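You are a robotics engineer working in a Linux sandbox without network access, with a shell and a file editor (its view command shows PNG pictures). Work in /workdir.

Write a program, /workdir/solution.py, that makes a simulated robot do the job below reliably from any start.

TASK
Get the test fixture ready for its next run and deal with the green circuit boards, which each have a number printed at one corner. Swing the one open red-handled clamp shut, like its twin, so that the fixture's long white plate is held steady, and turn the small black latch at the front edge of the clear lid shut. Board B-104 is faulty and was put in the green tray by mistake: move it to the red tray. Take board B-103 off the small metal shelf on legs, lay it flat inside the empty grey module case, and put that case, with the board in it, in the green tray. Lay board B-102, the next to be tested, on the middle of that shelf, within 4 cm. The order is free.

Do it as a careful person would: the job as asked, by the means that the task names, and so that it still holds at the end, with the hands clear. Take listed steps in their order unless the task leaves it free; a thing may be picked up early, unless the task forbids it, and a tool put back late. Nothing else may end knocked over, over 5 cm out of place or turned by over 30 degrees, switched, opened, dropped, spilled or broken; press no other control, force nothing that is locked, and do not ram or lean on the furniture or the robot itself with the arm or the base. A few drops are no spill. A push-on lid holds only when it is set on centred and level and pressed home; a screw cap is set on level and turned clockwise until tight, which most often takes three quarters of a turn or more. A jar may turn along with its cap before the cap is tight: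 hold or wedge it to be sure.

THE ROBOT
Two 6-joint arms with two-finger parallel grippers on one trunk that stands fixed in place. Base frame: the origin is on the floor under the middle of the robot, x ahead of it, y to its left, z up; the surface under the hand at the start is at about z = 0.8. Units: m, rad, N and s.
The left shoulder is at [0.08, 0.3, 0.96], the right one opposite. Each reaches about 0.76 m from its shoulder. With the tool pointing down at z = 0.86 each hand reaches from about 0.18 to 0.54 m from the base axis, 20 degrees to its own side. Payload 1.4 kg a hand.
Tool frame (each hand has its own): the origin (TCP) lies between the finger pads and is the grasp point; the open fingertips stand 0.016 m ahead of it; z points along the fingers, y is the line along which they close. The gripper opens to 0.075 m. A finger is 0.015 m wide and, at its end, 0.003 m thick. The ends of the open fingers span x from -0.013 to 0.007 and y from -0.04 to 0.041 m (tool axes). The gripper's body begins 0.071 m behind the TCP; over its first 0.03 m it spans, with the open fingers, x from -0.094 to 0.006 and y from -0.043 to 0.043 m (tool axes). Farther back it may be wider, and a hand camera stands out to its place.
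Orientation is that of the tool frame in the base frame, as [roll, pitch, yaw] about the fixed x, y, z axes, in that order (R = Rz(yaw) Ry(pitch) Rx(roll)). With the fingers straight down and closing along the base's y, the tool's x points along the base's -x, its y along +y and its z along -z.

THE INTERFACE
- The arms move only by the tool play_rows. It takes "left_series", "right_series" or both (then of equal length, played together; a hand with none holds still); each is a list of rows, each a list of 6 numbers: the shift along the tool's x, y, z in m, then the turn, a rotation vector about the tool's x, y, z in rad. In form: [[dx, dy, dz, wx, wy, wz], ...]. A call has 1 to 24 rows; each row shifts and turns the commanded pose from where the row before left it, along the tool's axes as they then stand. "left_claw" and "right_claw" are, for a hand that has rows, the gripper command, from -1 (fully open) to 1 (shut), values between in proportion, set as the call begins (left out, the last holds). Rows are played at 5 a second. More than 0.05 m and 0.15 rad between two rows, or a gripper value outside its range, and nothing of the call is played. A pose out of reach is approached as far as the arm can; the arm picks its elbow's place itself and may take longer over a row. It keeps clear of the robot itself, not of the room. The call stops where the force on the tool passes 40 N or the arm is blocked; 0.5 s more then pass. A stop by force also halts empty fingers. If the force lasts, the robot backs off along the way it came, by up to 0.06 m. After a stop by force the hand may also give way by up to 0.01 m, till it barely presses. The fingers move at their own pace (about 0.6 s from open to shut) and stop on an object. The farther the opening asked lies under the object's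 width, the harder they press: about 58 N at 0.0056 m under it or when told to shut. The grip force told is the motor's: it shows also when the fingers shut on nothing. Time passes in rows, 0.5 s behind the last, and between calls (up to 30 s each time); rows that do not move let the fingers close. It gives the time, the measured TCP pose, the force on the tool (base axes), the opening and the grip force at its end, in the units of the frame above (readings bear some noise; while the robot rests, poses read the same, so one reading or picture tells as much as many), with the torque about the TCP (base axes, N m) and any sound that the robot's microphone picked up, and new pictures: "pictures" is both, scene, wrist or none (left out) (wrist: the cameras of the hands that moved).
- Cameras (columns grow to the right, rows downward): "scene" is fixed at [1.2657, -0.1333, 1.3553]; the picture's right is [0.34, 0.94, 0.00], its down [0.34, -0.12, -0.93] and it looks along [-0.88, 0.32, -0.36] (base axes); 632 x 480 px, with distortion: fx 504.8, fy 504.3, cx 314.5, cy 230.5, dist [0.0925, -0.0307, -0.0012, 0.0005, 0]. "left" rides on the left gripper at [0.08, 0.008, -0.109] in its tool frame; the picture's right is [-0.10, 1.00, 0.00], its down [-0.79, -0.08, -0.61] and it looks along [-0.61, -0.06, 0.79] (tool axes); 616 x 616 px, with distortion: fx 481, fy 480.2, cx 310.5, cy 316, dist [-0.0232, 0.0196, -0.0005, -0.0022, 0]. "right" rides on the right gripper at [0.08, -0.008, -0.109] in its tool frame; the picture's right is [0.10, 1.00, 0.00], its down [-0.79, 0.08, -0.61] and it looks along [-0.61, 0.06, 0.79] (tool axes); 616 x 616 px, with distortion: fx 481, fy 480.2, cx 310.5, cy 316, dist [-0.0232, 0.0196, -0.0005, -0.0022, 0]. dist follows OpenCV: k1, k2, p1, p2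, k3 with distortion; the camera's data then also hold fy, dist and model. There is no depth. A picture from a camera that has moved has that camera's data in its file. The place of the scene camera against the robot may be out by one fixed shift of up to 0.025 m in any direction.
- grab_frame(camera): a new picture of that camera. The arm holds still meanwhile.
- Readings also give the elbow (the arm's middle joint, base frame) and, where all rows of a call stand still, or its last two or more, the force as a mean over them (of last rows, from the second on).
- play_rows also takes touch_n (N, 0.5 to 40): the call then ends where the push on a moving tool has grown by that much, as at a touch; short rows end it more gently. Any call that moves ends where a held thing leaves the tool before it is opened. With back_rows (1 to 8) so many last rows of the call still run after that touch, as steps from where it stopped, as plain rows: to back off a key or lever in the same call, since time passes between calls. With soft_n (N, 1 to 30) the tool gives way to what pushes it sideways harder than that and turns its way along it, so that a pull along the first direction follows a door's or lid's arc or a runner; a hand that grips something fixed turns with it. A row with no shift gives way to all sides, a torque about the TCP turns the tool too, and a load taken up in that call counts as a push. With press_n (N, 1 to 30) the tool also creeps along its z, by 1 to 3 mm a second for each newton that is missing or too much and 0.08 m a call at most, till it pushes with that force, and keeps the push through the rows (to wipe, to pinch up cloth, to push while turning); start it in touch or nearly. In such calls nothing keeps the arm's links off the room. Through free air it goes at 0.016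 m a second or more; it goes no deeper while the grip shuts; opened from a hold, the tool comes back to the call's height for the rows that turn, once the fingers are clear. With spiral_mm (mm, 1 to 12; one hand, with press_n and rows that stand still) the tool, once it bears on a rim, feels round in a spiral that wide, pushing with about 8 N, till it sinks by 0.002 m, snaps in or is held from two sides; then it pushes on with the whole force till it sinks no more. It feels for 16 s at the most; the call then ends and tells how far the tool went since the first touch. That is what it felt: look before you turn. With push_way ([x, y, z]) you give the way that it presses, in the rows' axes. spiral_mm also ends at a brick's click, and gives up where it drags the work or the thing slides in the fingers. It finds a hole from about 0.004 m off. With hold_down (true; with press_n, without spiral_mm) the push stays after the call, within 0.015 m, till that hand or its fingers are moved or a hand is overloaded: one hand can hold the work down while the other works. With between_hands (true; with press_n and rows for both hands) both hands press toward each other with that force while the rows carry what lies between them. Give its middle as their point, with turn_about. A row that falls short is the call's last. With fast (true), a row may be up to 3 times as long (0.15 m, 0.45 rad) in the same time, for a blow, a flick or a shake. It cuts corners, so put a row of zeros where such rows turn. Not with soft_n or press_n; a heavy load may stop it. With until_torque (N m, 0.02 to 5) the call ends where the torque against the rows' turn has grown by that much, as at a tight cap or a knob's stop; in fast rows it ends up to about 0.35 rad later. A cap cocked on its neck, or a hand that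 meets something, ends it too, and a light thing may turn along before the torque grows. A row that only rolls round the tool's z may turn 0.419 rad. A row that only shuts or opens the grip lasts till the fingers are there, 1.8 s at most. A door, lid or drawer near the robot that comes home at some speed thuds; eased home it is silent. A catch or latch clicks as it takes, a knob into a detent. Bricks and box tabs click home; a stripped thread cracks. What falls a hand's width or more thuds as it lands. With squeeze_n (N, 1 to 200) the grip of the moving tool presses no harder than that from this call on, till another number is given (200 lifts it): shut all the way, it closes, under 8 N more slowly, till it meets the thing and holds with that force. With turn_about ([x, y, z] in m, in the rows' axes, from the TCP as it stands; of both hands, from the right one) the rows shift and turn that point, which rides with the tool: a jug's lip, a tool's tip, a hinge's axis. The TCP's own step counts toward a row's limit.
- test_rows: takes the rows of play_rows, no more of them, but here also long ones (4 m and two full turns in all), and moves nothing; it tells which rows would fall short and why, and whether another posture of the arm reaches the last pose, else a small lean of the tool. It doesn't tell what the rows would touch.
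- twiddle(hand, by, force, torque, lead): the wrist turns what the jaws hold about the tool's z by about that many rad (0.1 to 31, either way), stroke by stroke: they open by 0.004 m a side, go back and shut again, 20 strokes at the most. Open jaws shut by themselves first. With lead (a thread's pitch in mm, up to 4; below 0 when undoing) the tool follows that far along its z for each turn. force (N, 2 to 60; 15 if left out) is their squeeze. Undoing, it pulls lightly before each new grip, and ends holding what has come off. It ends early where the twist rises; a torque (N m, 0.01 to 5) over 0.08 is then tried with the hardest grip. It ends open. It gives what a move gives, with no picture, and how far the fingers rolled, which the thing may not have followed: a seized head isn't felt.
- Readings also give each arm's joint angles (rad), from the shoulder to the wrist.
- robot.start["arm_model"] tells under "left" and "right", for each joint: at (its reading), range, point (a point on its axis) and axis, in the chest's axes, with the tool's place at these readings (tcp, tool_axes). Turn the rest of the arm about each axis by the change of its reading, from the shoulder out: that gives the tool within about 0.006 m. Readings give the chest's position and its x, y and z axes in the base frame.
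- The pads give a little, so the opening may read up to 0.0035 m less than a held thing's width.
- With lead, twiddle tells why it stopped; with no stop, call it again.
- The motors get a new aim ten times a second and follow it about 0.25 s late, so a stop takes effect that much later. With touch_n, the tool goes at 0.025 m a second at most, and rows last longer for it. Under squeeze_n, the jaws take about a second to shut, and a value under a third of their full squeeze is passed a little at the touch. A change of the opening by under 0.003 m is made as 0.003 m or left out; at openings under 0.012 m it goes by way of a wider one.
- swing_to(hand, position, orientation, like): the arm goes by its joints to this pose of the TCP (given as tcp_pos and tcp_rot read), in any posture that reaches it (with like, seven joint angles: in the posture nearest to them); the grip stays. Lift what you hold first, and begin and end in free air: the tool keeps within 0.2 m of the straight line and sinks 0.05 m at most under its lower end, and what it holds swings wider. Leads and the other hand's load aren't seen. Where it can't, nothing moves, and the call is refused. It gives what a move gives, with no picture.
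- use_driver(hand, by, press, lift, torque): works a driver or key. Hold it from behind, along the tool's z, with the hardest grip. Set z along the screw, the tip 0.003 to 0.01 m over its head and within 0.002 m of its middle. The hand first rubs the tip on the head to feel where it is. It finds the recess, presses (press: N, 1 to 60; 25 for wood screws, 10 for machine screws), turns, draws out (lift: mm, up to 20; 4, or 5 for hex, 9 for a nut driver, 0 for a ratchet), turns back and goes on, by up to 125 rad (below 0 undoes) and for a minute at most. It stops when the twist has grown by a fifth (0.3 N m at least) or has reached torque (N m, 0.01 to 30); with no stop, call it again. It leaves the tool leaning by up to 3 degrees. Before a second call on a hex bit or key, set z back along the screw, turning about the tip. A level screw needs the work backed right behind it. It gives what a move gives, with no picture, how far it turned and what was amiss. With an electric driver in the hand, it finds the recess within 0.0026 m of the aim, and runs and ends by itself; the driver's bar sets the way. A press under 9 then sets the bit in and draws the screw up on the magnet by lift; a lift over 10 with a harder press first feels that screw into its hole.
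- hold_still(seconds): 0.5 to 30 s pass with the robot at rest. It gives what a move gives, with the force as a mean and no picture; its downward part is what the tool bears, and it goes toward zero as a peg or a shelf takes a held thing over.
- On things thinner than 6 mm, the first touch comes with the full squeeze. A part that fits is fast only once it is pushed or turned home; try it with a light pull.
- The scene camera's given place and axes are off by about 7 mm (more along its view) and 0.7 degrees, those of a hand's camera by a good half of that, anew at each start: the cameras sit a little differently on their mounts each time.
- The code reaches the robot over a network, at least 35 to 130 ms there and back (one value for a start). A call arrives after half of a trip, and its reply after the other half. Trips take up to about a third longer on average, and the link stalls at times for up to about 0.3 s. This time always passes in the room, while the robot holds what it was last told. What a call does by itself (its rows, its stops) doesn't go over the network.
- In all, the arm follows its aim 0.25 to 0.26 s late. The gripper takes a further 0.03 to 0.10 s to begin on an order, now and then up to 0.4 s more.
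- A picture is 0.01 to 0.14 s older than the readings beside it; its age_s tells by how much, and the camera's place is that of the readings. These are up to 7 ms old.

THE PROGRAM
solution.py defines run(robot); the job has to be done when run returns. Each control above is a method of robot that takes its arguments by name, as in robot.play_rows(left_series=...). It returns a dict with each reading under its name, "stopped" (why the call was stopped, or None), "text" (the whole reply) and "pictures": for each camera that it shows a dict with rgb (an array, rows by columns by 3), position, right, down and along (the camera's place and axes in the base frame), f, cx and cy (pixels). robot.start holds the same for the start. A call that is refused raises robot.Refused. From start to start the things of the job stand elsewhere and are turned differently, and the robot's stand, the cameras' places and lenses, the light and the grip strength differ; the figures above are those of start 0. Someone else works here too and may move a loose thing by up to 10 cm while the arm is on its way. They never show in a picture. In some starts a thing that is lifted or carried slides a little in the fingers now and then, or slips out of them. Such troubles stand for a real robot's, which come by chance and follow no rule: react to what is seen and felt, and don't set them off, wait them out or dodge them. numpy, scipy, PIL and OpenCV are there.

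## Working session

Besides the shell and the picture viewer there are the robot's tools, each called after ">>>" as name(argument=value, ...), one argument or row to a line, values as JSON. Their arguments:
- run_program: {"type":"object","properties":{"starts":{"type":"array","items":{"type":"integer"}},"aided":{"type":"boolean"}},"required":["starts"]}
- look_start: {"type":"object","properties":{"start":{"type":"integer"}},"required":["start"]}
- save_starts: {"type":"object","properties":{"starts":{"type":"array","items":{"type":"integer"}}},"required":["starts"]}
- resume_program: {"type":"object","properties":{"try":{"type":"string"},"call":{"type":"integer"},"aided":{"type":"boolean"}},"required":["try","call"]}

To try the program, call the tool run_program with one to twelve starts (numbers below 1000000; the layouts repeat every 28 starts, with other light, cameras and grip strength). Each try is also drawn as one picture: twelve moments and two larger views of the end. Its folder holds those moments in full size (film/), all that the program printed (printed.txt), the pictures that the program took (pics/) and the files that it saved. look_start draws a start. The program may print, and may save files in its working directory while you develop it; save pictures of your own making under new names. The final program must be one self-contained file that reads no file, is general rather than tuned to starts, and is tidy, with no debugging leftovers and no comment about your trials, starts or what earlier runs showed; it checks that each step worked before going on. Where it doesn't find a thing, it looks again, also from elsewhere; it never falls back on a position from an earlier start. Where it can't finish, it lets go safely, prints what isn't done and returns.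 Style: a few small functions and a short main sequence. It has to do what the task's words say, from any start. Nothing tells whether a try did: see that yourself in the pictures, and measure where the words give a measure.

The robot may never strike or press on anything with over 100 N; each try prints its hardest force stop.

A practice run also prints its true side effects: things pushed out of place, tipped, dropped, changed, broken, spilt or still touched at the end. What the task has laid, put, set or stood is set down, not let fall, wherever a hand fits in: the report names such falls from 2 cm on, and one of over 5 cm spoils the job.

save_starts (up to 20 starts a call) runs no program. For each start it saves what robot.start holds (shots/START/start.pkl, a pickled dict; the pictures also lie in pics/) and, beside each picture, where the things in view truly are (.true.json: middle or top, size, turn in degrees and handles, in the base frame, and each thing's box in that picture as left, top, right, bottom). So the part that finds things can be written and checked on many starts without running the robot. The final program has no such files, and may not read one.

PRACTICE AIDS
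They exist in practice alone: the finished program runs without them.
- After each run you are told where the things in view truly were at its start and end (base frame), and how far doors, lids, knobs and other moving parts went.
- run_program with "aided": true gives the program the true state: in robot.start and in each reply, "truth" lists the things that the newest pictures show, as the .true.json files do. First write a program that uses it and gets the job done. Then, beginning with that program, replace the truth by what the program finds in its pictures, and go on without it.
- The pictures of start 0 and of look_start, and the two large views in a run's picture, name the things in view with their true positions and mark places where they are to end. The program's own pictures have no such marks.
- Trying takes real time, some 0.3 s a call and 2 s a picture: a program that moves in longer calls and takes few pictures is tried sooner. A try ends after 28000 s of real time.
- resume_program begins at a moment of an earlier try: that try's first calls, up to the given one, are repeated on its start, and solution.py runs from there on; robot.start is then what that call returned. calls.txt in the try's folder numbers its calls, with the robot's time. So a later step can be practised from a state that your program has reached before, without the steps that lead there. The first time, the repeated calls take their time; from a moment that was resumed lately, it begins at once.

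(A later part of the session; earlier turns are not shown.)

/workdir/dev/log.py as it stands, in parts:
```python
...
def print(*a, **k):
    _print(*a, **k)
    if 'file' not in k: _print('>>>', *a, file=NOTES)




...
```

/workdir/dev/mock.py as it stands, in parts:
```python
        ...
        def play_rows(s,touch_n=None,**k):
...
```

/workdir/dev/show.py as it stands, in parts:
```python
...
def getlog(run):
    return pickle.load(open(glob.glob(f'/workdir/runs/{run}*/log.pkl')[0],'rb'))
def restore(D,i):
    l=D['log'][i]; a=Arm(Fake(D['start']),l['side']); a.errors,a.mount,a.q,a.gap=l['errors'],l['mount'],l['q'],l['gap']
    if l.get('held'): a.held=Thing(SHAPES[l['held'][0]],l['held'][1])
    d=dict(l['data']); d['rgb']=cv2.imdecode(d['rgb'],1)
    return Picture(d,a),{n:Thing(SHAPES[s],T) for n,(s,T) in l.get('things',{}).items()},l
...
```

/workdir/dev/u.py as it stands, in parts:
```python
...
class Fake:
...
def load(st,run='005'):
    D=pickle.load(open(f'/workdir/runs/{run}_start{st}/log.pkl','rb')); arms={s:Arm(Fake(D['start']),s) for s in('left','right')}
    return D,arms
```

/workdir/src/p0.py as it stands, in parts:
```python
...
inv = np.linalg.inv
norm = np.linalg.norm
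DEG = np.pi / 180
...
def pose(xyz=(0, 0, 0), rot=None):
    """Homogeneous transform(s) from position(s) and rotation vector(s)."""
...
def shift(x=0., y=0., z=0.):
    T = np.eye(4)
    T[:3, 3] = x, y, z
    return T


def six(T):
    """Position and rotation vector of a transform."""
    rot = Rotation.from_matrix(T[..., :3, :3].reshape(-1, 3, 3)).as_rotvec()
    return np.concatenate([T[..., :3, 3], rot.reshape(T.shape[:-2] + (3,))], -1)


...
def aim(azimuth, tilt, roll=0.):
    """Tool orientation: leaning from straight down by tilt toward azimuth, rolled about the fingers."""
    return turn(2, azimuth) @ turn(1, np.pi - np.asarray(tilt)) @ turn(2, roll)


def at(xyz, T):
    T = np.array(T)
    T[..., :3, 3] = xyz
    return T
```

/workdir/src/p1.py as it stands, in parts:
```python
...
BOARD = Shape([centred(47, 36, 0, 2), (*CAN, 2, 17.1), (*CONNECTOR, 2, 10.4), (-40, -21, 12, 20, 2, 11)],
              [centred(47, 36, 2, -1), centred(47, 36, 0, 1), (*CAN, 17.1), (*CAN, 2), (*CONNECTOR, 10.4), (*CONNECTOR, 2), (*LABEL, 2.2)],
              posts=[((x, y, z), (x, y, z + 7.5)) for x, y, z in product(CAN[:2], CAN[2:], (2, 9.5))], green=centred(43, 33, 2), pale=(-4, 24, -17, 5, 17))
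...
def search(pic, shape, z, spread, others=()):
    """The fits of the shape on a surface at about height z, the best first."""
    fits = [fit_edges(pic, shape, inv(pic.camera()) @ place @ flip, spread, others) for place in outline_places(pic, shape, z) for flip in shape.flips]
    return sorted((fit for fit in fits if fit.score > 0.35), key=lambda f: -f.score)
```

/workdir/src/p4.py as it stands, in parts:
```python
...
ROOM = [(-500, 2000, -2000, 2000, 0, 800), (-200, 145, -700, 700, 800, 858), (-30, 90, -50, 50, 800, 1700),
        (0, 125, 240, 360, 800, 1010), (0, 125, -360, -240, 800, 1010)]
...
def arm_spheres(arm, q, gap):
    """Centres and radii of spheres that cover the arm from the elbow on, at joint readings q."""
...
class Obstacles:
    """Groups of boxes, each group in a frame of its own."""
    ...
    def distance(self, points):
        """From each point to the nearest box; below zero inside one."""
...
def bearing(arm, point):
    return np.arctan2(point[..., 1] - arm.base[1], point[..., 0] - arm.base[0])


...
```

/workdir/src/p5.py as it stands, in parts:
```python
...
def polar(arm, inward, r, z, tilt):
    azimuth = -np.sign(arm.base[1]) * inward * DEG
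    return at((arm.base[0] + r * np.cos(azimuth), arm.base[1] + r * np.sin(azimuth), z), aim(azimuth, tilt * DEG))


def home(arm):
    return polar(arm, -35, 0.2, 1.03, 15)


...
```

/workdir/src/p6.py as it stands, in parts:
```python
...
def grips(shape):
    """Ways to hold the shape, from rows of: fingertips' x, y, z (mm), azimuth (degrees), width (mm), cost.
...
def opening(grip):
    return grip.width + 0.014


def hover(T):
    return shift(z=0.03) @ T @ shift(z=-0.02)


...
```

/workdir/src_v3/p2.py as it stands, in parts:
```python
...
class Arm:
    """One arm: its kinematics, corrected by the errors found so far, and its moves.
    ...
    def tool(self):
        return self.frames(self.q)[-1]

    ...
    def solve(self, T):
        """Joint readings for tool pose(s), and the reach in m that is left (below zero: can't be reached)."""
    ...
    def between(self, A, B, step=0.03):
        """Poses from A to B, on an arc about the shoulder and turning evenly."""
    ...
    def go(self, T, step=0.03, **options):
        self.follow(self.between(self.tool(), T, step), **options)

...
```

```bash
cd /workdir; cat > dev/t50.py <<'E'
from show import *
from p6 import *
D=getlog('018_start70')
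pic,things,l=restore(D,85); arm=pic.arm
print(things['B-102'].pose)
T=arm.tool(); print(T)
g=min(grips(BOARD),key=lambda g:norm(hover(things['B-102'].pose@g.pose)-T))
G=things['B-102'].pose@g.pose
print(G); q=arm.solve(G)[0]; print(q)
for dz in (0.017,0):
    c,r=arm_spheres(arm,arm.solve(shift(z=dz)@G)[0],opening(g))
    ob=Obstacles([(np.eye(4),np.divide(ROOM,1000))])
    d=ob.distance(c)-r
    for i in np.where(r>0)[0]: print(dz,i,c[i]*1000,r[i]*1000,d[i]*1000)
E
./py dev/t50.py | head -60
```

```text
[[-0.43 -0.9   0.    0.24]
 [ 0.9  -0.43  0.    0.07]
 [-0.    0.    1.    0.8 ]
 [ 0.    0.    0.    1.  ]]
[[-0.33  0.9   0.29  0.22]
 [ 0.69  0.44 -0.58  0.09]
 [-0.64  0.01 -0.77  0.87]
 [ 0.    0.    0.    1.  ]]
[[-0.33  0.9   0.28  0.23]
 [ 0.69  0.43 -0.58  0.08]
 [-0.64 -0.   -0.76  0.82]
 [ 0.    0.    0.    1.  ]]
[-0.9  -0.12  2.76 -0.25  0.13  0.14]
0.017 0 [  45.85  322.64 1218.14] 48.0 160.1362009048462
0.017 1 [  65.79  298.6  1189.98] 48.0 131.98337745666504
0.017 2 [  85.74  274.56 1161.83] 48.0 103.83067321777344
0.017 3 [ 105.68  250.52 1133.68] 48.0 75.67784976959229
0.017 4 [ 125.63  226.47 1105.53] 48.0 48.48008644580841
0.017 5 [ 145.58  202.43 1077.37] 48.0 31.83642816543579
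0.017 6 [ 165.52  178.39 1049.22] 48.0 35.524033427238464
0.017 7 [ 165.52  178.39 1049.22] 55.0 28.524033427238464
0.017 8 [195.64 142.37 992.1 ] 42.0 78.50387263298033
0.017 9 [ 214.87  118.18 1017.49] 42.0 100.27110147476195
0.017 10 [ 230.26   98.82 1037.81] 42.0 106.51130545139311
0.017 131 [188.73  40.18 946.91] 19.0 79.72563183307648
0.017 132 [211.32  50.98 946.82] 19.0 91.84996908903122
0.017 133 [233.92  61.79 946.72] 19.0 106.61644613742828
0.017 134 [256.52  72.6  946.63] 19.0 123.45250821113586
0.017 135 [279.12  83.4  946.54] 19.0 127.53587341308595
0.017 136 [179.88  58.54 929.71] 19.0 60.74553853273392
0.017 137 [202.47  69.34 929.62] 19.0 72.8307825922966
0.017 138 [225.07  80.15 929.53] 19.0 88.36804455518723
0.017 139 [247.67  90.95 929.43] 19.0 106.07744133472443
0.017 140 [270.27 101.76 929.34] 19.0 110.33802604675293
0.017 141 [171.03  76.89 912.52] 19.0 41.410697013139725
0.017 142 [193.63  87.7  912.42] 19.0 53.981059551239014
0.017 143 [216.22  98.51 912.33] 19.0 70.5795077085495
0.017 144 [238.82 109.31 912.23] 19.0 89.37064683437347
0.017 145 [261.42 120.12 912.14] 19.0 93.14011907577515
0.017 146 [162.18  95.25 895.32] 19.0 22.08200967311859
0.017 147 [184.78 106.06 895.22] 19.0 35.47715520858765
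0.017 148 [207.37 116.86 895.13] 19.0 53.589583694934845
0.017 149 [229.97 127.67 895.04] 19.0 73.69411861896515
0.017 150 [252.57 138.48 894.94] 19.0 75.94221210479736
0.017 151 [211.55 108.57 946.15] 37.0 73.45082658529282
0.017 152 [203.29 126.06 969.07] 37.0 88.43830275535583
0.017 153 [195.02 143.55 992.  ] 37.0 82.1830262541771
0.017 154 [180.05 201.82 869.6 ] 24.0 12.91495954990387
0.017 155 [179.26 175.61 888.58] 18.0 27.92050239443779
0.017 156 [190.87 151.52 911.15] 25.0 45.210449397563934
0 0 [  58.56  306.93 1221.17] 48.0 163.1682891845703
0 1 [  76.39  285.51 1189.68] 48.0 131.67593669891357
0 2 [  94.22  264.09 1158.18] 48.0 100.18358421325684
0 3 [ 112.06  242.68 1126.69] 48.0 68.6912317276001
0 4 [ 129.89  221.26 1095.2 ] 48.0 39.372757494449615
0 5 [ 147.72  199.84 1063.71] 48.0 22.805542171001434
0 6 [ 165.56  178.42 1032.21] 48.0 29.005162835121155
0 7 [ 165.56  178.42 1032.21] 55.0 22.005162835121155
0 8 [195.64 142.37 975.1 ] 42.0 78.50387263298033
0 9 [ 214.84  118.16 1000.49] 42.0 100.23976433277129
```

```bash
cd /workdir; cp solution.py /tmp/solution_keep.py; cat build.py; cat > solution.py <<'E'
import numpy as np
from scipy.spatial.transform import Rotation
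def run(robot):
    s=robot.start
    print(s.get('text'))
    R=Rotation.from_euler('xyz',s['left_tcp_rot']).as_matrix()
    d=R.T@np.array([0,0,-0.005])
    rows=[list(d)+[0,0,0]]*4
    print(robot.test_rows(left_series=rows)['text'])
    r=robot.play_rows(left_series=rows)
    print(r['text'])
E
```

```text
"""build.py [dev files...]: joins src/p*.py into solution.py; with dev files, keeps #DEV lines and appends them."""
import sys,glob,re
dev=sys.argv[1:]; out=[]
for f in sorted(glob.glob('/workdir/src/p?.py'))+[f'/workdir/dev/{d}.py' for d in dev]:
    L=[l for l in open(f).read().split('\n') if not re.match(r'from (p\d|u) import \*',l) and (dev or not l.rstrip().endswith('#DEV'))]
    out.append('\n'.join(L).strip('\n'))
open('/workdir/solution.py','w').write('\n\n\n'.join(out)+'\n')
import py_compile; py_compile.compile('/workdir/solution.py',doraise=True); print(sum(o.count('\n')+3 for o in out),'lines')
```

>>> resume_program(
  try="018_start70",
  call=291,
  aided=true,
)

```text
start 70: the program ran to its end; ended at 478 s after 2 calls; force stops 0; side effects: none; picture: runs/019_start70/film.png
truly, at the start (base frame, m): console-side clamp lever middle [0.78, 0.291, 0.932], turned to 58.0 degrees (shut 0.0, open 58.0); lid latch middle [0.677, -0.166, 0.936], turned to 90.0 degrees (shut 0.0, open 90.0); circuit board middle [0.4, -0.13, 0.813], turned 90.0 degrees; red tray top [0.364, 0.286, 0.803], turned 64.0 degrees; circuit board middle [0.618, 0.103, 0.97], turned 94.0 degrees; grey module case middle [0.442, 0.111, 0.807], turned 109.0 degrees; green tray top [0.4, -0.13, 0.803], turned 90.0 degrees; circuit board middle [0.239, 0.064, 0.809], turned 115.0 degrees; pick-off shelf top [0.59, 0.126, 0.961], turned 90.0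 degrees; reject tray middle [0.364, 0.286, 0.811], turned 64.0 degrees; programming plug middle [0.5, 0.395, 0.847], turned 90.0 degrees; electronics module middle [0.562, 0.285, 0.81], turned 93.0 degrees; module cover middle [0.57, 0.285, 0.818], turned 93.0 degrees; pass tray middle [0.4, -0.13, 0.811], turned 90.0 degrees; flash button middle [0.502, 0.448, 0.835], slid to -0.0 (shut 0.0, open 0.004); grey case cover middle [0.55, -0.385, 0.806], turned 94.0 degrees
truly, at the end (base frame, m): console-side clamp lever middle [0.78, 0.243, 0.955], turned to -0.0 degrees (shut 0.0, open 58.0); lid latch middle [0.677, -0.165, 0.936], turned to -0.0 degrees (shut 0.0, open 90.0); circuit board middle [0.365, 0.287, 0.813], turned 154.0 degrees; red tray top [0.364, 0.286, 0.803], turned 64.0 degrees; circuit board middle [0.406, -0.133, 0.815], turned -30.0 degrees; grey module case middle [0.4, -0.13, 0.811], turned 60.0 degrees; green tray top [0.4, -0.13, 0.803], turned 90.0 degrees; circuit board middle [0.239, 0.064, 0.809], turned 115.0 degrees; pick-off shelf top [0.59, 0.126, 0.961], turned 90.0 degrees; reject tray middle [0.364, 0.286, 0.811], turned 64.0 degrees; pass tray middle [0.4, -0.13, 0.811], turned 90.0 degrees; grey case cover middle [0.55, -0.385, 0.806], turned 94.0 degrees; electronics module middle [0.562, 0.285, 0.81], turned 93.0 degrees; module cover middle [0.57, 0.285, 0.818], turned 93.0 degrees; programming plug middle [0.5, 0.395, 0.847], turned 90.0 degrees
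truly, parts that move: console-side clamp lever turns from 0 (shut) to 58 (open) degrees: 58 at the start, -0 to 58 on the way, -0 at the end; lid latch turns from 0 (shut) to 90 (open) degrees: 90 at the start, -0 to 90 on the way, -0 at the end; flash button slides from 0 (shut) to 4 (open) mm: -0 at the start, -0 to -0 on the way, -0 at the end; emergency stop button slides from 0 (shut) to 8 (open) mm: 0 at the start, 0 to 0 on the way, 0 at the end; reset button slides from 0 (shut) to 4 (open) mm: -0 at the start, -0 to -0 on the way, -0 at the end; sprung pressure fingers slides from 0 (shut) to 3 (open) mm: 1.4 at the start, 1.4 to 1.4 on the way, 1.4 at the end; acrylic fixture lid turns from 0 (shut) to 72 (open) degrees: -0 at the start, -0 to -0 on the way, -0 at the end; console-side clamp arm turns from 0 (shut) to 90 (open) degrees: 88 at the start, 0 to 88 on the way, 0 at the end
time: 476.9
left_tcp_pos: [0.2263, 0.0675, 0.8477]
left_tcp_rot: [-3.133, 0.742, 2.063]
left_wrist_force: [-0.3, -1.0, 1.6]
left_mean force: [-0.58, -0.35, 0.95]
left_ft_torque: [0.01, 0.08, 0.0]
left_finger_gap: 0.072
left_gripper_force: 0.0
left_joint angles: [0.894, -0.208, 0.0, 2.723, -0.106, 1.438, -0.138]
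left_elbow: [0.038, 0.3268, 1.218]
right_tcp_pos: [0.2243, -0.4182, 1.0289]
right_tcp_rot: [-3.123, 0.267, 2.559]
right_wrist_force: [0.8, -0.7, 0.4]
right_mean force: [0.26, -0.1, -0.03]
right_ft_torque: [0.03, -0.02, 0.03]
right_finger_gap: 0.0
right_gripper_force: 45.7
right_joint angles: [-0.607, -0.321, 0.0, 1.885, 1.311, 1.583, -0.024]
right_elbow: [0.008, -0.2641, 1.211]
left joints allow a turn about the tool's z of: [0.349, -1.92]
chest position: [-0.0001, -0.0003, 0.96]
chest axes: [[1.0, 0.0, 0.0], [0.0, 1.0, 0.0], [0.0, 0.0, 1.0]]
left hand would fall short: row 2, 3, 4 (row 2: the arm would meet the robot's body; short by 0.005 m and 0.0 rad; no clear posture reaches the last pose from here; it does with the tool turned by [-0.087, 0.175, -0.175] rad about the base axes)
time: 477.9
left_tcp_pos: [0.2273, 0.0664, 0.8451]
left_tcp_rot: [-3.135, 0.749, 2.061]
left_wrist_force: [-0.3, -0.1, 2.9]
left_ft_torque: [0.04, 0.06, 0.03]
left_finger_gap: 0.072
left_gripper_force: 0.2
left_joint angles: [0.894, -0.194, 0.0, 2.73, -0.133, 1.438, -0.138]
left_elbow: [0.0409, 0.3241, 1.2192]
left hand out of reach, approached as far as the arm can: row 2 (row 2: the arm would meet the robot's body; short by 0.005 m and 0.0 rad)
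right_tcp_pos: [0.2243, -0.4182, 1.0289]
right_tcp_rot: [-3.123, 0.267, 2.559]
right_wrist_force: [0.4, -0.1, -0.1]
right_ft_torque: [0.02, -0.03, 0.03]
right_finger_gap: 0.0
right_gripper_force: 45.7
right_joint angles: [-0.607, -0.321, 0.0, 1.885, 1.311, 1.583, -0.024]
right_elbow: [0.008, -0.2641, 1.211]
left joints allow a turn about the tool's z of: [0.175, -1.92]
chest position: [-0.0001, -0.0003, 0.96]
chest axes: [[1.0, 0.0, 0.0], [0.0, 1.0, 0.0], [0.0, 0.0, 1.0]]
```

```bash
cd /workdir; cat > dev/probe.py <<'E'
import pickle
def note(*a): pass
def run(robot):
    rng=np.random.default_rng(0); out=[]
    arms=[Arm(robot,s) for s in ('left','right')]
    ob=Obstacles([(np.eye(4),np.divide(ROOM,1000))])
    for arm in arms:
        other=[a for a in arms if a is not arm][0]
        other.go(home(other)); arm.go(polar(arm,20,.25,1.0,10))
        n=0
        while n<500:
            p=np.array([rng.uniform(.14,.36),np.sign(arm.base[1])*rng.uniform(-.15,.6),rng.choice([.82,.82,.87,.95,1.02])])
            T=at(p,aim(bearing(arm,p)+rng.uniform(-110,110)*DEG,rng.uniform(-20,60)*DEG))
            room=ob.room(arm,T[None],0.072)[0]
            if not (-0.012<room<0.04) or arm.solve(T)[1]<.003: continue
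            above=shift(z=.1)@T
            if ob.room(arm,above[None],0.072)[0]<0.0: continue
            P=np.concatenate([[arm.tool()],arm.between(arm.tool(),above,0.06),arm.between(above,T,0.03)])
            if len(P)>25: continue
            try: r=robot.test_rows(**{arm.side+'_series':six(inv(P[:-1])@P[1:]).tolist()})
            except robot.Refused as e: print(e); continue
            out.append((arm.side,P,r['text'])); n+=1
    pickle.dump((out,dict(robot.start)),open('probe.pkl','wb'))
E
python3 build.py probe
```

```text
1283 lines
```

>>> run_program(
  starts=[0],
)

```text
start 0: the program ran to its end; ended at 77 s after 1004 calls; force stops 0; side effects: none; picture: runs/020_start0/film.png
truly, at the start (base frame, m): console-side clamp lever middle [0.78, 0.391, 0.932], turned to 58.0 degrees (shut 0.0, open 58.0); lid latch middle [0.677, -0.066, 0.936], turned to 90.0 degrees (shut 0.0, open 90.0); circuit board middle [0.4, -0.03, 0.813], turned 90.0 degrees; circuit board middle [0.605, 0.225, 0.97], turned -19.0 degrees; grey module case middle [0.417, 0.193, 0.807], turned -50.0 degrees; green tray top [0.4, -0.03, 0.803], turned 90.0 degrees; circuit board middle [0.279, 0.175, 0.809], turned 115.0 degrees; pick-off shelf top [0.59, 0.226, 0.961], turned 90.0 degrees; reject tray middle [0.321, 0.405, 0.811], turned 18.0 degrees; grey case cover middle [0.55, -0.285, 0.806], turned 94.0 degrees; electronics module middle [0.562, 0.385, 0.81], turned 93.0 degrees; module cover middle [0.57, 0.385, 0.818], turned 93.0 degrees; programming plug middle [0.5, 0.495, 0.847], turned 90.0 degrees; programming lead middle [0.622, 0.423, 0.813]; flash button middle [0.502, 0.548, 0.835], slid to -0.0 (shut 0.0, open 0.004); pass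 tray middle [0.4, -0.03, 0.811], turned 90.0 degrees
truly, at the end (base frame, m): console-side clamp lever middle [0.78, 0.391, 0.932], turned to 58.0 degrees (shut 0.0, open 58.0); lid latch middle [0.677, -0.066, 0.936], turned to 90.0 degrees (shut 0.0, open 90.0); circuit board middle [0.4, -0.03, 0.813], turned 90.0 degrees; circuit board middle [0.605, 0.225, 0.97], turned -19.0 degrees; grey module case middle [0.417, 0.193, 0.807], turned -50.0 degrees; green tray top [0.4, -0.03, 0.803], turned 90.0 degrees; circuit board middle [0.279, 0.175, 0.809], turned 115.0 degrees; pick-off shelf top [0.59, 0.226, 0.961], turned 90.0 degrees; reject tray middle [0.321, 0.405, 0.811], turned 18.0 degrees; pass tray middle [0.4, -0.03, 0.811], turned 90.0 degrees; grey case cover middle [0.55, -0.285, 0.806], turned 94.0 degrees; programming plug middle [0.5, 0.495, 0.847], turned 90.0 degrees; flash button middle [0.502, 0.548, 0.835], slid to -0.0 (shut 0.0, open 0.004); emergency stop button middle [0.51, 0.635, 0.886], slid to 0.0 (shut 0.0, open 0.008); module cover middle [0.57, 0.385, 0.818], turned 93.0 degrees; electronics module middle [0.562, 0.385, 0.81], turned 93.0 degrees
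truly, parts that move: console-side clamp lever turns from 0 (shut) to 58 (open) degrees: 58 at the start, 58 to 58 on the way, 58 at the end; lid latch turns from 0 (shut) to 90 (open) degrees: 90 at the start, 90 to 90 on the way, 90 at the end; flash button slides from 0 (shut) to 4 (open) mm: -0 at the start, -0 to -0 on the way, -0 at the end; emergency stop button slides from 0 (shut) to 8 (open) mm: 0 at the start, 0 to 0 on the way, 0 at the end
```

```bash
cd /workdir; cat > dev/t51.py <<'E'
from u import *
from p6 import *
import re, collections
out,start=pickle.load(open('/workdir/runs/020_start0/probe.pkl','rb'))
arms={s:Arm(Fake(start),s) for s in('left','right')}
print(collections.Counter(re.sub(r'[-\d.,]+','#',t)[:140].replace('# ','')for _,_,t in out).most_common(12))
rows=[]
for side,P,t in out:
    m=re.search(r'row (\d+): ([^;]*)',t)
    k=int(m.group(1)) if m else None
    why=m.group(2) if m else None
    for i in range(max(1,len(P)-4),len(P)):
        if k is None or i<k: rows.append((side,P[i],0))
    if k and 'body' in why: rows.append((side,P[k],1))
pickle.dump((rows,start),open('/tmp/rows.pkl','wb'))
for side in arms:
    arm=arms[side]; P=np.array([r[1] for r in rows if r[0]==side]); y=np.array([r[2] for r in rows if r[0]==side])
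    ob=Obstacles([(np.eye(4),np.divide(ROOM,1000))]); room=ob.room(arm,P,.075)*1000
    print(side,len(y),y.sum())
    for a in range(-15,60,5): print(a,((room>=a)&(room<a+5)).sum(),y[(room>=a)&(room<a+5)].sum())
    c,r=arm_spheres(arm,arm.solve(P)[0],.075)
    for i in np.where((y==1)&(room>0))[0][:40]:
        D=np.array([Obstacles([(np.eye(4),np.divide([b],1000))]).distance(c[i])-r for b in ROOM[1:]])
        b,s=np.unravel_index(D.argmin(),D.shape)
        print('  ',b+1,s,c[i,s]*1000,round(D.min()*1000,1),arm.solve(P[i])[0])
E
./py dev/t51.py
```

```text
[('every row is in reach', 848), ("left hand would fall short: row (row #: the arm would meet the robot's body; short by m and rad; no clear posture reaches the last pos", 47), ("right hand would fall short: row (row #: the arm would meet the robot's body; short by m and rad; no clear posture reaches the last po", 43), ("left hand would fall short: row (row #: the arm would meet the robot's body; short by m and rad; no clear posture reaches the last", 22), ("right hand would fall short: row (row #: the arm would meet the robot's body; short by m and rad; no clear posture reaches the las", 13), ("right hand would fall short: row (row #: the arm would meet the robot's body; short by m and rad; no clear posture reaches the last ", 11), ("left hand would fall short: row (row #: the arm would meet the robot's body; short by m and rad; no clear posture reaches the last p", 10), ('left hand would fall short: row (row #: joint at its end (is at the shoulder); short by m and rad; another posture of the arm reac', 3), ('right hand would fall short: row (row #: joint at its end (is at the shoulder); short by m and rad; another posture of the arm rea', 2), ("right hand would fall short: row (row #: the arm would meet the robot's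 body; short by m and rad; another posture of the arm reaches", 1)]
left 1934 79
-15 9 3
-10 29 4
-5 48 13
0 383 28
5 56 9
10 79 11
15 73 10
20 108 1
25 346 0
30 53 0
35 85 0
40 51 0
45 48 0
50 260 0
55 28 0
   2 7 [ 135.36   86.1  1110.61] 3.0 [-1.23 -0.07  2.35  0.61 -0.37 -0.94]
   1 154 [192.84   6.66 854.68] 23.8 [-1.1   0.47  2.02  0.01 -0.23 -0.29]
   1 72 [159.72 -58.56 855.01] 14.7 [-1.11  0.63  1.47  1.06  0.14 -1.44]
   1 12 [159.31 410.74 856.12] 14.3 [ 0.64  0.1   2.26  0.99 -0.17  0.67]
   1 154 [171.67 179.16 842.04] 2.7 [-0.68 -0.18  2.73  0.37 -0.94 -1.31]
   2 10 [ 133.37   48.73 1026.75] 1.4 [-1.29 -0.2   2.5   0.86 -0.16  1.5 ]
   1 18 [145.03  96.5  857.37] 0.0 [-0.95 -0.14  2.39  0.79 -0.06 -0.52]
   1 154 [182.59  73.5  850.69] 13.6 [-1.04  0.17  2.47 -0.33 -0.39 -0.34]
   1 28 [160.96 190.87 864.76] 17.3 [-0.72 -0.26  2.48  0.87  0.21  1.33]
   1 54 [156.48 190.32 861.31] 11.9 [-0.52 -0.42  2.71  0.54  0.21  0.56]
   1 18 [145.68   1.16 857.11] 0.7 [-1.15  0.18  2.07  0.73 -0.07 -0.37]
   1 154 [189.75 145.59 853.3 ] 20.8 [-0.57 -0.01  2.58  0.52 -0.69 -1.5 ]
   1 70 [147.42 172.67 861.93] 4.6 [-0.85  0.    2.52  0.61 -0.05  1.56]
   1 72 [160.1  -81.94 855.28] 15.1 [-1.1   0.64  1.46  1.03  0.17 -1.65]
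   1 66 [149.73 -12.97 867.6 ] 10.7 [-1.08  0.1   2.6  -0.47  0.14  0.11]
   1 131 [166.85  11.73 868.51] 5.2 [-1.05  0.45  2.03  0.88 -0.13  0.53]
   2 2 [ 145.97   77.23 1157.54] 14.2 [-1.2   0.55  1.58  1.11 -0.05  0.48]
   1 70 [ 153.42 -137.13  858.9 ] 8.5 [-1.23  0.89  1.2   1.13 -0.04  0.53]
   1 24 [149.2  415.58 861.05] 5.2 [ 0.75 -0.25  2.47  0.95  0.18  1.73]
   3 7 [ 180.58  243.96 1040.72] 8.5 [-0.43 -0.27  2.84  0.1   0.56  0.81]
   1 24 [152.    -9.27 860.3 ] 7.4 [-1.13  0.18  2.08  0.52  0.18  0.45]
   3 140 [153.18 352.19 955.95] 9.2 [ 0.1  -0.44  2.58  0.98 -0.31 -1.53]
   1 82 [149.96 407.65 862.23] 6.5 [ 0.74 -0.19  2.43  1.03 -0.36 -1.92]
   3 150 [157.44 321.88 940.14] 13.4 [ 0.38 -0.24  2.53  0.95  0.15 -0.95]
   1 24 [148.77  39.96 860.14] 4.3 [-1.24 -0.19  2.46  0.55 -0.35 -0.79]
   1 66 [163.56 -46.89 865.38] 20.0 [-1.1   0.71  1.54  1.    0.01 -0.09]
   1 154 [180.86 105.51 872.32] 14.6 [-0.68  0.01  2.52  0.81 -0.51 -1.96]
   1 16 [160.73 110.2  864.22] 16.9 [-0.5  -0.12  2.51  0.63  0.86  1.41]
   1 16 [151.12 -32.61 862.28] 7.5 [-1.    0.15  2.21  0.29  0.59  0.82]
   1 30 [157.42 -46.28 863.98] 13.8 [-1.16  0.27  1.97  0.51  0.1   0.23]
   1 30 [161.71  72.54 863.28] 17.5 [-0.86 -0.19  2.51  0.34  0.38  0.61]
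   1 30 [160.91 420.71 864.36] 17.1 [ 0.85 -0.17  2.41  0.96  0.3   1.75]
   1 106 [162.49 417.07 860.86] 17.7 [ 0.41 -0.15  2.55  0.77 -0.57 -1.6 ]
   1 60 [154.48 -10.65 864.42] 11.5 [-1.09  0.09  2.43 -0.06  0.1   0.13]
   1 16 [143.99 -48.67 858.74] 0.7 [-1.19  0.54  1.57  1.04  0.49  1.59]
   2 2 [ 153.19   61.88 1135.25] 16.3 [-1.2   0.65  1.6   0.7  -0.13 -0.56]
   1 16 [144.81 202.14 858.29] 0.3 [-0.45 -0.42  2.59  0.91  0.45  1.43]
   2 10 [ 128.79   68.65 1063.37] 1.0 [-1.28 -0.41  2.67  0.36 -0.45 -0.65]
   1 154 [186.82 -57.08 860.56] 17.9 [-1.18  0.55  1.84  0.02 -0.42 -0.43]
   1 24 [147.54 -62.15 860.47] 3.5 [-1.22  0.37  1.83  0.62  0.09  0.27]
right 1954 68
-15 10 3
-10 32 7
-5 52 12
0 387 33
5 71 8
10 50 3
15 96 2
20 101 0
25 340 0
30 92 0
35 67 0
40 64 0
45 60 0
50 242 0
55 26 0
   1 66 [ 153.74 -403.19  859.76] 8.9 [-0.62 -0.18  2.66  0.45  0.31  0.97]
   1 129 [ 133.   -134.17  860.01] 2.0 [ 1.06  0.03  2.5   0.61  0.07 -1.49]
   1 66 [ 158.29 -190.45  864.69] 14.9 [0.77 0.02 2.49 0.61 0.04 1.06]
   1 78 [ 149.46 -369.78  857.86] 4.5 [-0.48 -0.32  2.54  0.91 -0.02 -1.08]
   1 150 [163.89  45.66 884.64] 13.7 [ 1.13  0.38  2.08  0.17 -0.08 -0.15]
   1 124 [162.27  94.37 865.05] 18.7 [ 1.16  0.81  1.32  0.97 -0.48 -1.5 ]
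   1 30 [ 152.56 -172.43  863.86] 9.6 [ 1.11 -0.19  2.43  0.9   0.43  1.57]
   1 150 [ 169.76 -295.88  875.87] 11.5 [-0.2  -0.1   2.69  0.69 -0.73 -1.77]
   1 126 [ 151.25 -406.66  863.42] 8.3 [-0.75 -0.06  2.55  0.62 -0.16 -1.35]
   1 24 [ 151.05 -195.82  860.03] 6.4 [ 1.22 -0.28  2.53  0.92  0.56  1.61]
   1 130 [143.29  -5.62 872.74] 14.7 [ 1.09  0.38  2.03  0.68 -0.1  -1.04]
   1 124 [ 153.17 -158.    865.37] 11.0 [ 0.63  0.01  2.5   0.64 -0.49 -1.59]
   1 114 [149.13 -17.54 859.89] 4.5 [ 1.14 -0.03  2.45  0.27  0.2   0.39]
   2 154 [115.36 -36.39 945.66] 1.4 [ 1.   -0.05  2.3   1.    0.33  1.91]
   1 48 [ 157.57 -263.02  858.08] 12.6 [-0.05 -0.1   2.56  0.82 -0.19  0.95]
   4 154 [ 156.63 -285.51  918.56] 7.6 [-0.47 -0.17  2.65  0.56  0.07  0.56]
   1 114 [ 155.77 -165.38  860.24] 11.0 [ 0.68 -0.24  2.6   0.52 -0.38 -0.95]
   1 114 [152.04 134.57 858.25] 7.0 [ 1.23  0.51  1.81  0.24 -0.1  -0.15]
   1 78 [150.99 -53.62 858.5 ] 6.0 [ 1.01  0.26  2.    0.96 -0.02  0.23]
   1 18 [156.03 -89.98 858.34] 11.0 [ 0.87  0.05  2.24  0.85 -0.05  1.66]
   1 66 [ 154.62 -314.31  858.38] 9.6 [-0.02 -0.29  2.74  0.64  0.43  1.43]
   1 154 [188.1  -79.88 835.06] 19.1 [0.88 0.21 2.4  0.29 0.8  1.24]
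   1 100 [162.75  87.46 856.48] 17.7 [ 1.08  0.67  1.51  0.87 -0.69 -1.43]
   2 2 [ 134.84  -70.39 1140.96] 1.3 [1.26 0.59 1.7  0.95 0.38 1.83]
   1 154 [147.04 -44.32 890.21] 8.3 [1.16 0.41 2.   0.35 0.11 0.28]
   1 74 [147.54  -6.25 858.48] 2.6 [ 0.95  0.27  2.04  0.72 -0.76 -1.41]
   1 76 [147.55  98.96 857.27] 2.6 [ 1.24  0.61  1.46  0.9  -0.33 -1.06]
   1 106 [151.93 -51.14 858.1 ] 6.9 [ 1.02  0.2   2.16  0.69 -0.39 -1.31]
   1 112 [151.5   37.62 863.77] 8.7 [ 1.17  0.44  1.82  0.72 -0.22 -0.93]
   1 124 [160.08 -56.31 858.34] 15.1 [ 1.13  0.37  2.03  0.79 -0.22 -1.8 ]
   1 154 [ 170.87 -116.84  845.16] 1.9 [0.9  0.03 2.53 0.48 0.93 1.44]
   1 22 [ 148.39 -444.18  857.64] 3.4 [-1.02 -0.05  2.34  0.89 -0.03  0.78]
   1 154 [183.17 -25.9  852.67] 14.2 [0.95 0.33 2.17 0.75 0.68 1.74]
   1 126 [147.57   6.29 856.53] 2.6 [ 1.1   0.24  2.28  0.13 -0.09 -0.17]
   1 118 [160.16 103.08 856.05] 15.2 [ 1.1   0.66  1.65  0.56 -0.63 -1.13]
   1 150 [ 166.32 -263.92  877.88] 10.1 [ 0.04 -0.2   2.75  0.56 -0.69 -1.51]
   1 114 [149.72   1.13 857.3 ] 4.7 [ 1.08  0.06  2.43  0.02 -0.17 -0.23]
   1 154 [188.8  -37.7  853.23] 19.8 [0.99 0.34 2.12 1.   0.83 1.99]
   4 150 [ 132.53 -380.28  938.35] 2.6 [-0.76 -0.36  2.55  1.   -0.38 -1.7 ]
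   1 112 [151.47   4.11 863.21] 8.3 [ 1.12  0.29  2.03  0.63 -0.16 -0.7 ]
```

```bash
cd /workdir; cat dev/ed.py; grep -E "PLAN|>>>|look#|MOVED" runs/018_start53/notes.txt | sed 's/  */ /g; s/\[ /[/g' | cut -c1-170 | sed -n 1,75p
```

```text
def sub(f,a,b):
    f=f if '/' in f else f'/workdir/src/{f}.py'; p=open(f).read(); assert p.count(a)==1,(f,a,p.count(a)); open(f,'w').write(p.replace(a,b))
def cut(f,a,b,new):
    f=f if '/' in f else f'/workdir/src/{f}.py'; p=open(f).read(); i=p.index(a); j=p.index(b,i) if b else len(p); open(f,'w').write(p[:i]+new+p[j:])
[44] look#20 r case | case 0.52/0.69[3.7 7.2 0.4]0.6
[46] look#21 r red tray | red tray 0.64/0.50[2. 11. 0.]0.9
[48] MOVED B-104 [2.7 -2.4 0.5]
[48] look#22 r B-104 | green tray 0.67/0.38[2.4 5.1 0. ]0.4 | case 0.49/0.31[1.8 6.5 0.3]0.8 | B-104 0.63/0.63[3.4 5.3 -0.1]0.3
[48] PLAN B-104 right 0.0458 30 False [1. 1.3 1.3]
[51] look#23 r B-104 | B-104 0.75/0.48[3.8 4.6 0.7]0.2
[59] look#24 r None | HELD tilt 1.3 [3.3 4.6 1.2]0.5 tilt1
[61] look#25 r red tray | red tray 0.70/0.37[0.2 8.9 0. ]0.6 | HELD tilt 0.6 [1.7 6.3 3.1]-0.3 tilt1
[63] look#26 r None | HELD tilt 1.2 [-1.3 6.6 3.9]0.2 tilt1
[65] look#27 r None | HELD tilt 0.0 [-0.6 6.6 3.5]0.5
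[67] look#28 r None | HELD tilt 0.4 [0.3 6.4 3.8]-0.2 tilt1
[74] look#29 r B-104 | B-104 0.76/0.48[-1. 7. 3.4]0.5
[76] look#30 r red tray | red tray 0.63/0.48[2.5 9.9 0. ]0.8 | B-104 0.65/0.53[0.5 6.8 3.5]0.5
[76] PLAN B-104 left 0.0458 0 False [0.6 0.6 0.6]
[81] look#31 l B-104 | B-104 0.70/0.54[3.4 4.8 3.7]0.3
[87] look#32 l None | HELD tilt 0.2 [4. 5.3 4.4]0.3
[89] look#33 l red tray | red tray 0.81/0.32[3.7 5.2 0. ]0.4 | HELD tilt 0.2 [4.8 4.7 3.1]-0.3
[91] look#34 l None | HELD tilt 0.5 [4.5 4.6 4.1]-0.2 tilt1
[93] look#35 l None | HELD tilt 0.4 [4.5 5. 3.9]-0.6
[95] look#36 l None | HELD tilt 0.2 [4.7 4.2 3.4]-0.5
[102] look#37 l B-104 | B-104 0.69/0.52[2.9 4.7 3.4]-0.2
[104] MOVED red tray [1.8 -4.4 0. ]
[104] look#38 l red tray | red tray 0.67/0.45[7.2 0.9 0. ]0.6 | case 0.51/0.46[4.3 3.3 1.6]0.1 | B-104 0.70/0.58[3.7 4. 2.8]-0.4
[106] MOVED B-103 [38.4 12.4 -4.1]
[106] look#39 l B-103 | shelf 0.51/0.75[5.3 4.6 0.8]0.2 | B-103 0.57/0.47[15.7 -0.9 -4.1]-1.1
[106] PLAN B-103 left 0.0458 60 True [2.7 6.1 inf]
[108] look#40 l B-103 | 
>>> B-103: it is no longer where it was
[110] look#41 l case | green tray 0.71/0.33[7.1 1.7 0. ]0.3 | case 0.50/0.71[5.3 4.5 0.8]0.4
[112] look#42 l B-103 | shelf 0.56/0.65[4.7 3.8 1.9]0.2 | B-103 0.49/0.49[13.9 -2.2 -3.2]-1.1
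[112] PLAN B-103 left 0.0458 60 True [3.3 6.1 inf]
[114] look#43 l B-103 | 
>>> B-103: it is no longer where it was
[116] look#44 l case | green tray 0.68/0.34[7.6 1. 0. ]0.3 | case 0.51/0.71[5.9 3.8 0.6]0.4
[118] look#45 l B-103 | shelf 0.55/0.68[4.9 4.9 1. ]0.3 | B-103 0.52/0.47[13.9 -0.8 -4.1]-1.0
[118] PLAN B-103 left 0.0458 70 True [3.3 6.7 inf]
[120] MOVED B-103 [42.6 19.6 -2.2]
[120] look#46 l B-103 | shelf 0.72/0.34[5.1 4.2 0.1]-0.1 | B-103 0.67/0.41[57.7 17.9 -6.2]-173.3
>>> B-103: it is no longer where it was
[122] look#47 l case | green tray 0.71/0.34[7.1 1.7 0. ]0.3 | case 0.50/0.71[5.5 4.3 -0. ]0.4
[124] MOVED B-103 [-48.7 -16.2 4.4]
[124] look#48 l B-103 | shelf 0.57/0.35[4.7 3.9 0.4]-0.0 | B-103 0.59/0.50[8.6 1.5 -1.6]-0.8
[124] PLAN B-103 left 0.0458 60 True [2.7 6.1 inf]
[126] look#49 l B-103 | shelf 0.73/0.41[5.9 3.5 -0.3]0.4 | B-103 0.49/0.39[7.1 5. 0.1]1.5
[135] look#50 l None | shelf 0.71/0.33[8.8 3.7 0.4]0.5 | HELD tilt 0.7 [6.5 4. 0.3]0.9
[137] look#51 l None | shelf 0.70/0.75[6.4 4.1 2. ]0.3 | HELD tilt 1.0 [8.1 4. 0.3]0.4 tilt1
[139] look#52 l None | shelf 0.75/0.75[5.4 2.7 0.7]0.2 | HELD tilt 0.4 [6.7 2.8 -0.6]0.3 tilt1
[141] look#53 l None | shelf 0.69/0.75[4.7 3.5 0.8]0.1 | HELD tilt 0.2 [7.8 2.7 -0.4]0.4
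[148] look#54 l B-103 | shelf 0.55/0.62[6.1 4.8 1.5]0.2 | B-103 0.51/0.42[8.1 4.6 2. ]0.5
[150] look#55 l case | green tray 0.75/0.33[7.2 -2.2 0. ]0.3 | case 0.50/0.71[5.7 3.7 0.7]0.4
[152] look#56 l B-103 | shelf 0.69/0.62[4.7 4.1 0.7]0.3 | B-103 0.63/0.44[7.5 3.3 0.2]-0.1
[152] PLAN B-103 left 0.0458 40 False [2.1 1.2 1.2]
[154] look#57 l B-103 | shelf 0.64/0.59[4.7 4.4 0. ]0.2 | B-103 0.68/0.44[6.9 4.1 -0.1]0.3
[162] look#58 l None | shelf 0.64/0.50[4.3 4.1 1.1]0.1 | HELD tilt 0.5 [7.6 3.3 1. ]0.0
[165] look#59 l case | case 0.55/0.60[6.5 3.9 -0. ]0.5 | fused [5.8 4. 0.2]0.4 | HELD tilt 0.4 [7.3 3.4 -0. ]0.3 tilt1
[167] look#60 l None | case 0.61/0.52[6.6 4. 0.4]0.7 | fused [5.9 4. 0.2]0.4 | HELD tilt 0.4 [6.8 3. 1. ]0.4 tilt1
[169] look#61 l None | case 0.54/0.32[6. 4.3 0.1]0.8 | fused [5.8 4. 0.2]0.5 | HELD tilt 0.4 [7.3 3.8 0.2]0.6
[171] look#62 l None | fused [5.8 4. 0.2]0.5 | HELD tilt 0.3 [6.7 3.7 0.4]0.6
[178] look#63 l B-103 | case 0.56/0.62[6. 4. 0.1]0.6 | B-103 0.73/0.24[6.3 3.1 0. ]0.3
[180] look#64 l case | green tray 0.75/0.33[7.8 -1.3 0. ]0.5 | case 0.42/0.67[5.8 4.6 0.3]0.6 | B-103 0.53/0.47[6.2 3. -0.5]0.5
[180] PLAN case right 0.026 20 False [0.8 0.7 0.7]
[185] look#65 r case | case 0.66/0.31[6.1 3.6 0.6]0.6
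[194] look#66 r None | HELD tilt 1.1 [5.3 3.8 1.4]-0.1 tilt1
[196] look#67 r green tray | HELD tilt 1.2 [9. 2.8 0.7]0.5 tilt1
[198] look#68 r green tray | HELD tilt 1.2 [8.1 2.4 0.3]0.5 tilt1
[200] look#69 r green tray | HELD tilt 0.1 [7.5 1.6 0.5]0.3
>>> case: the green tray is no longer where it was
[201] look#70 r None | HELD tilt 0.1 [7.5 1.6 0.5]0.3
[204] look#71 r None | B-104 0.63/0.33[3.7 8.4 0.2]0.1 | HELD tilt 0.3 [6.4 3.2 -0.1]-0.0
[206] look#72 r None | HELD tilt 0.3 [5.5 3.3 0.3]0.1
[208] look#73 r None | HELD tilt 0.3 [6.1 4. 0.5]-0.2
[215] look#74 r case | case 0.56/0.32[5.9 2.9 0.8]0.2
[217] look#75 r green tray | green tray 0.60/0.41[7.4 1.8 0. ]0.3 | case 0.59/0.54[5.4 2.3 -0.4]0.3
[217] PLAN case right 0.026 20 False [1.1 0.7 0.7]
[219] look#76 r case | case 0.59/0.31[5.5 2.9 0.1]0.4
```

```bash
cd /workdir; ./py dev/show.py 018_start53 39 40 46 67 68 69
```

```text
(no output)
```

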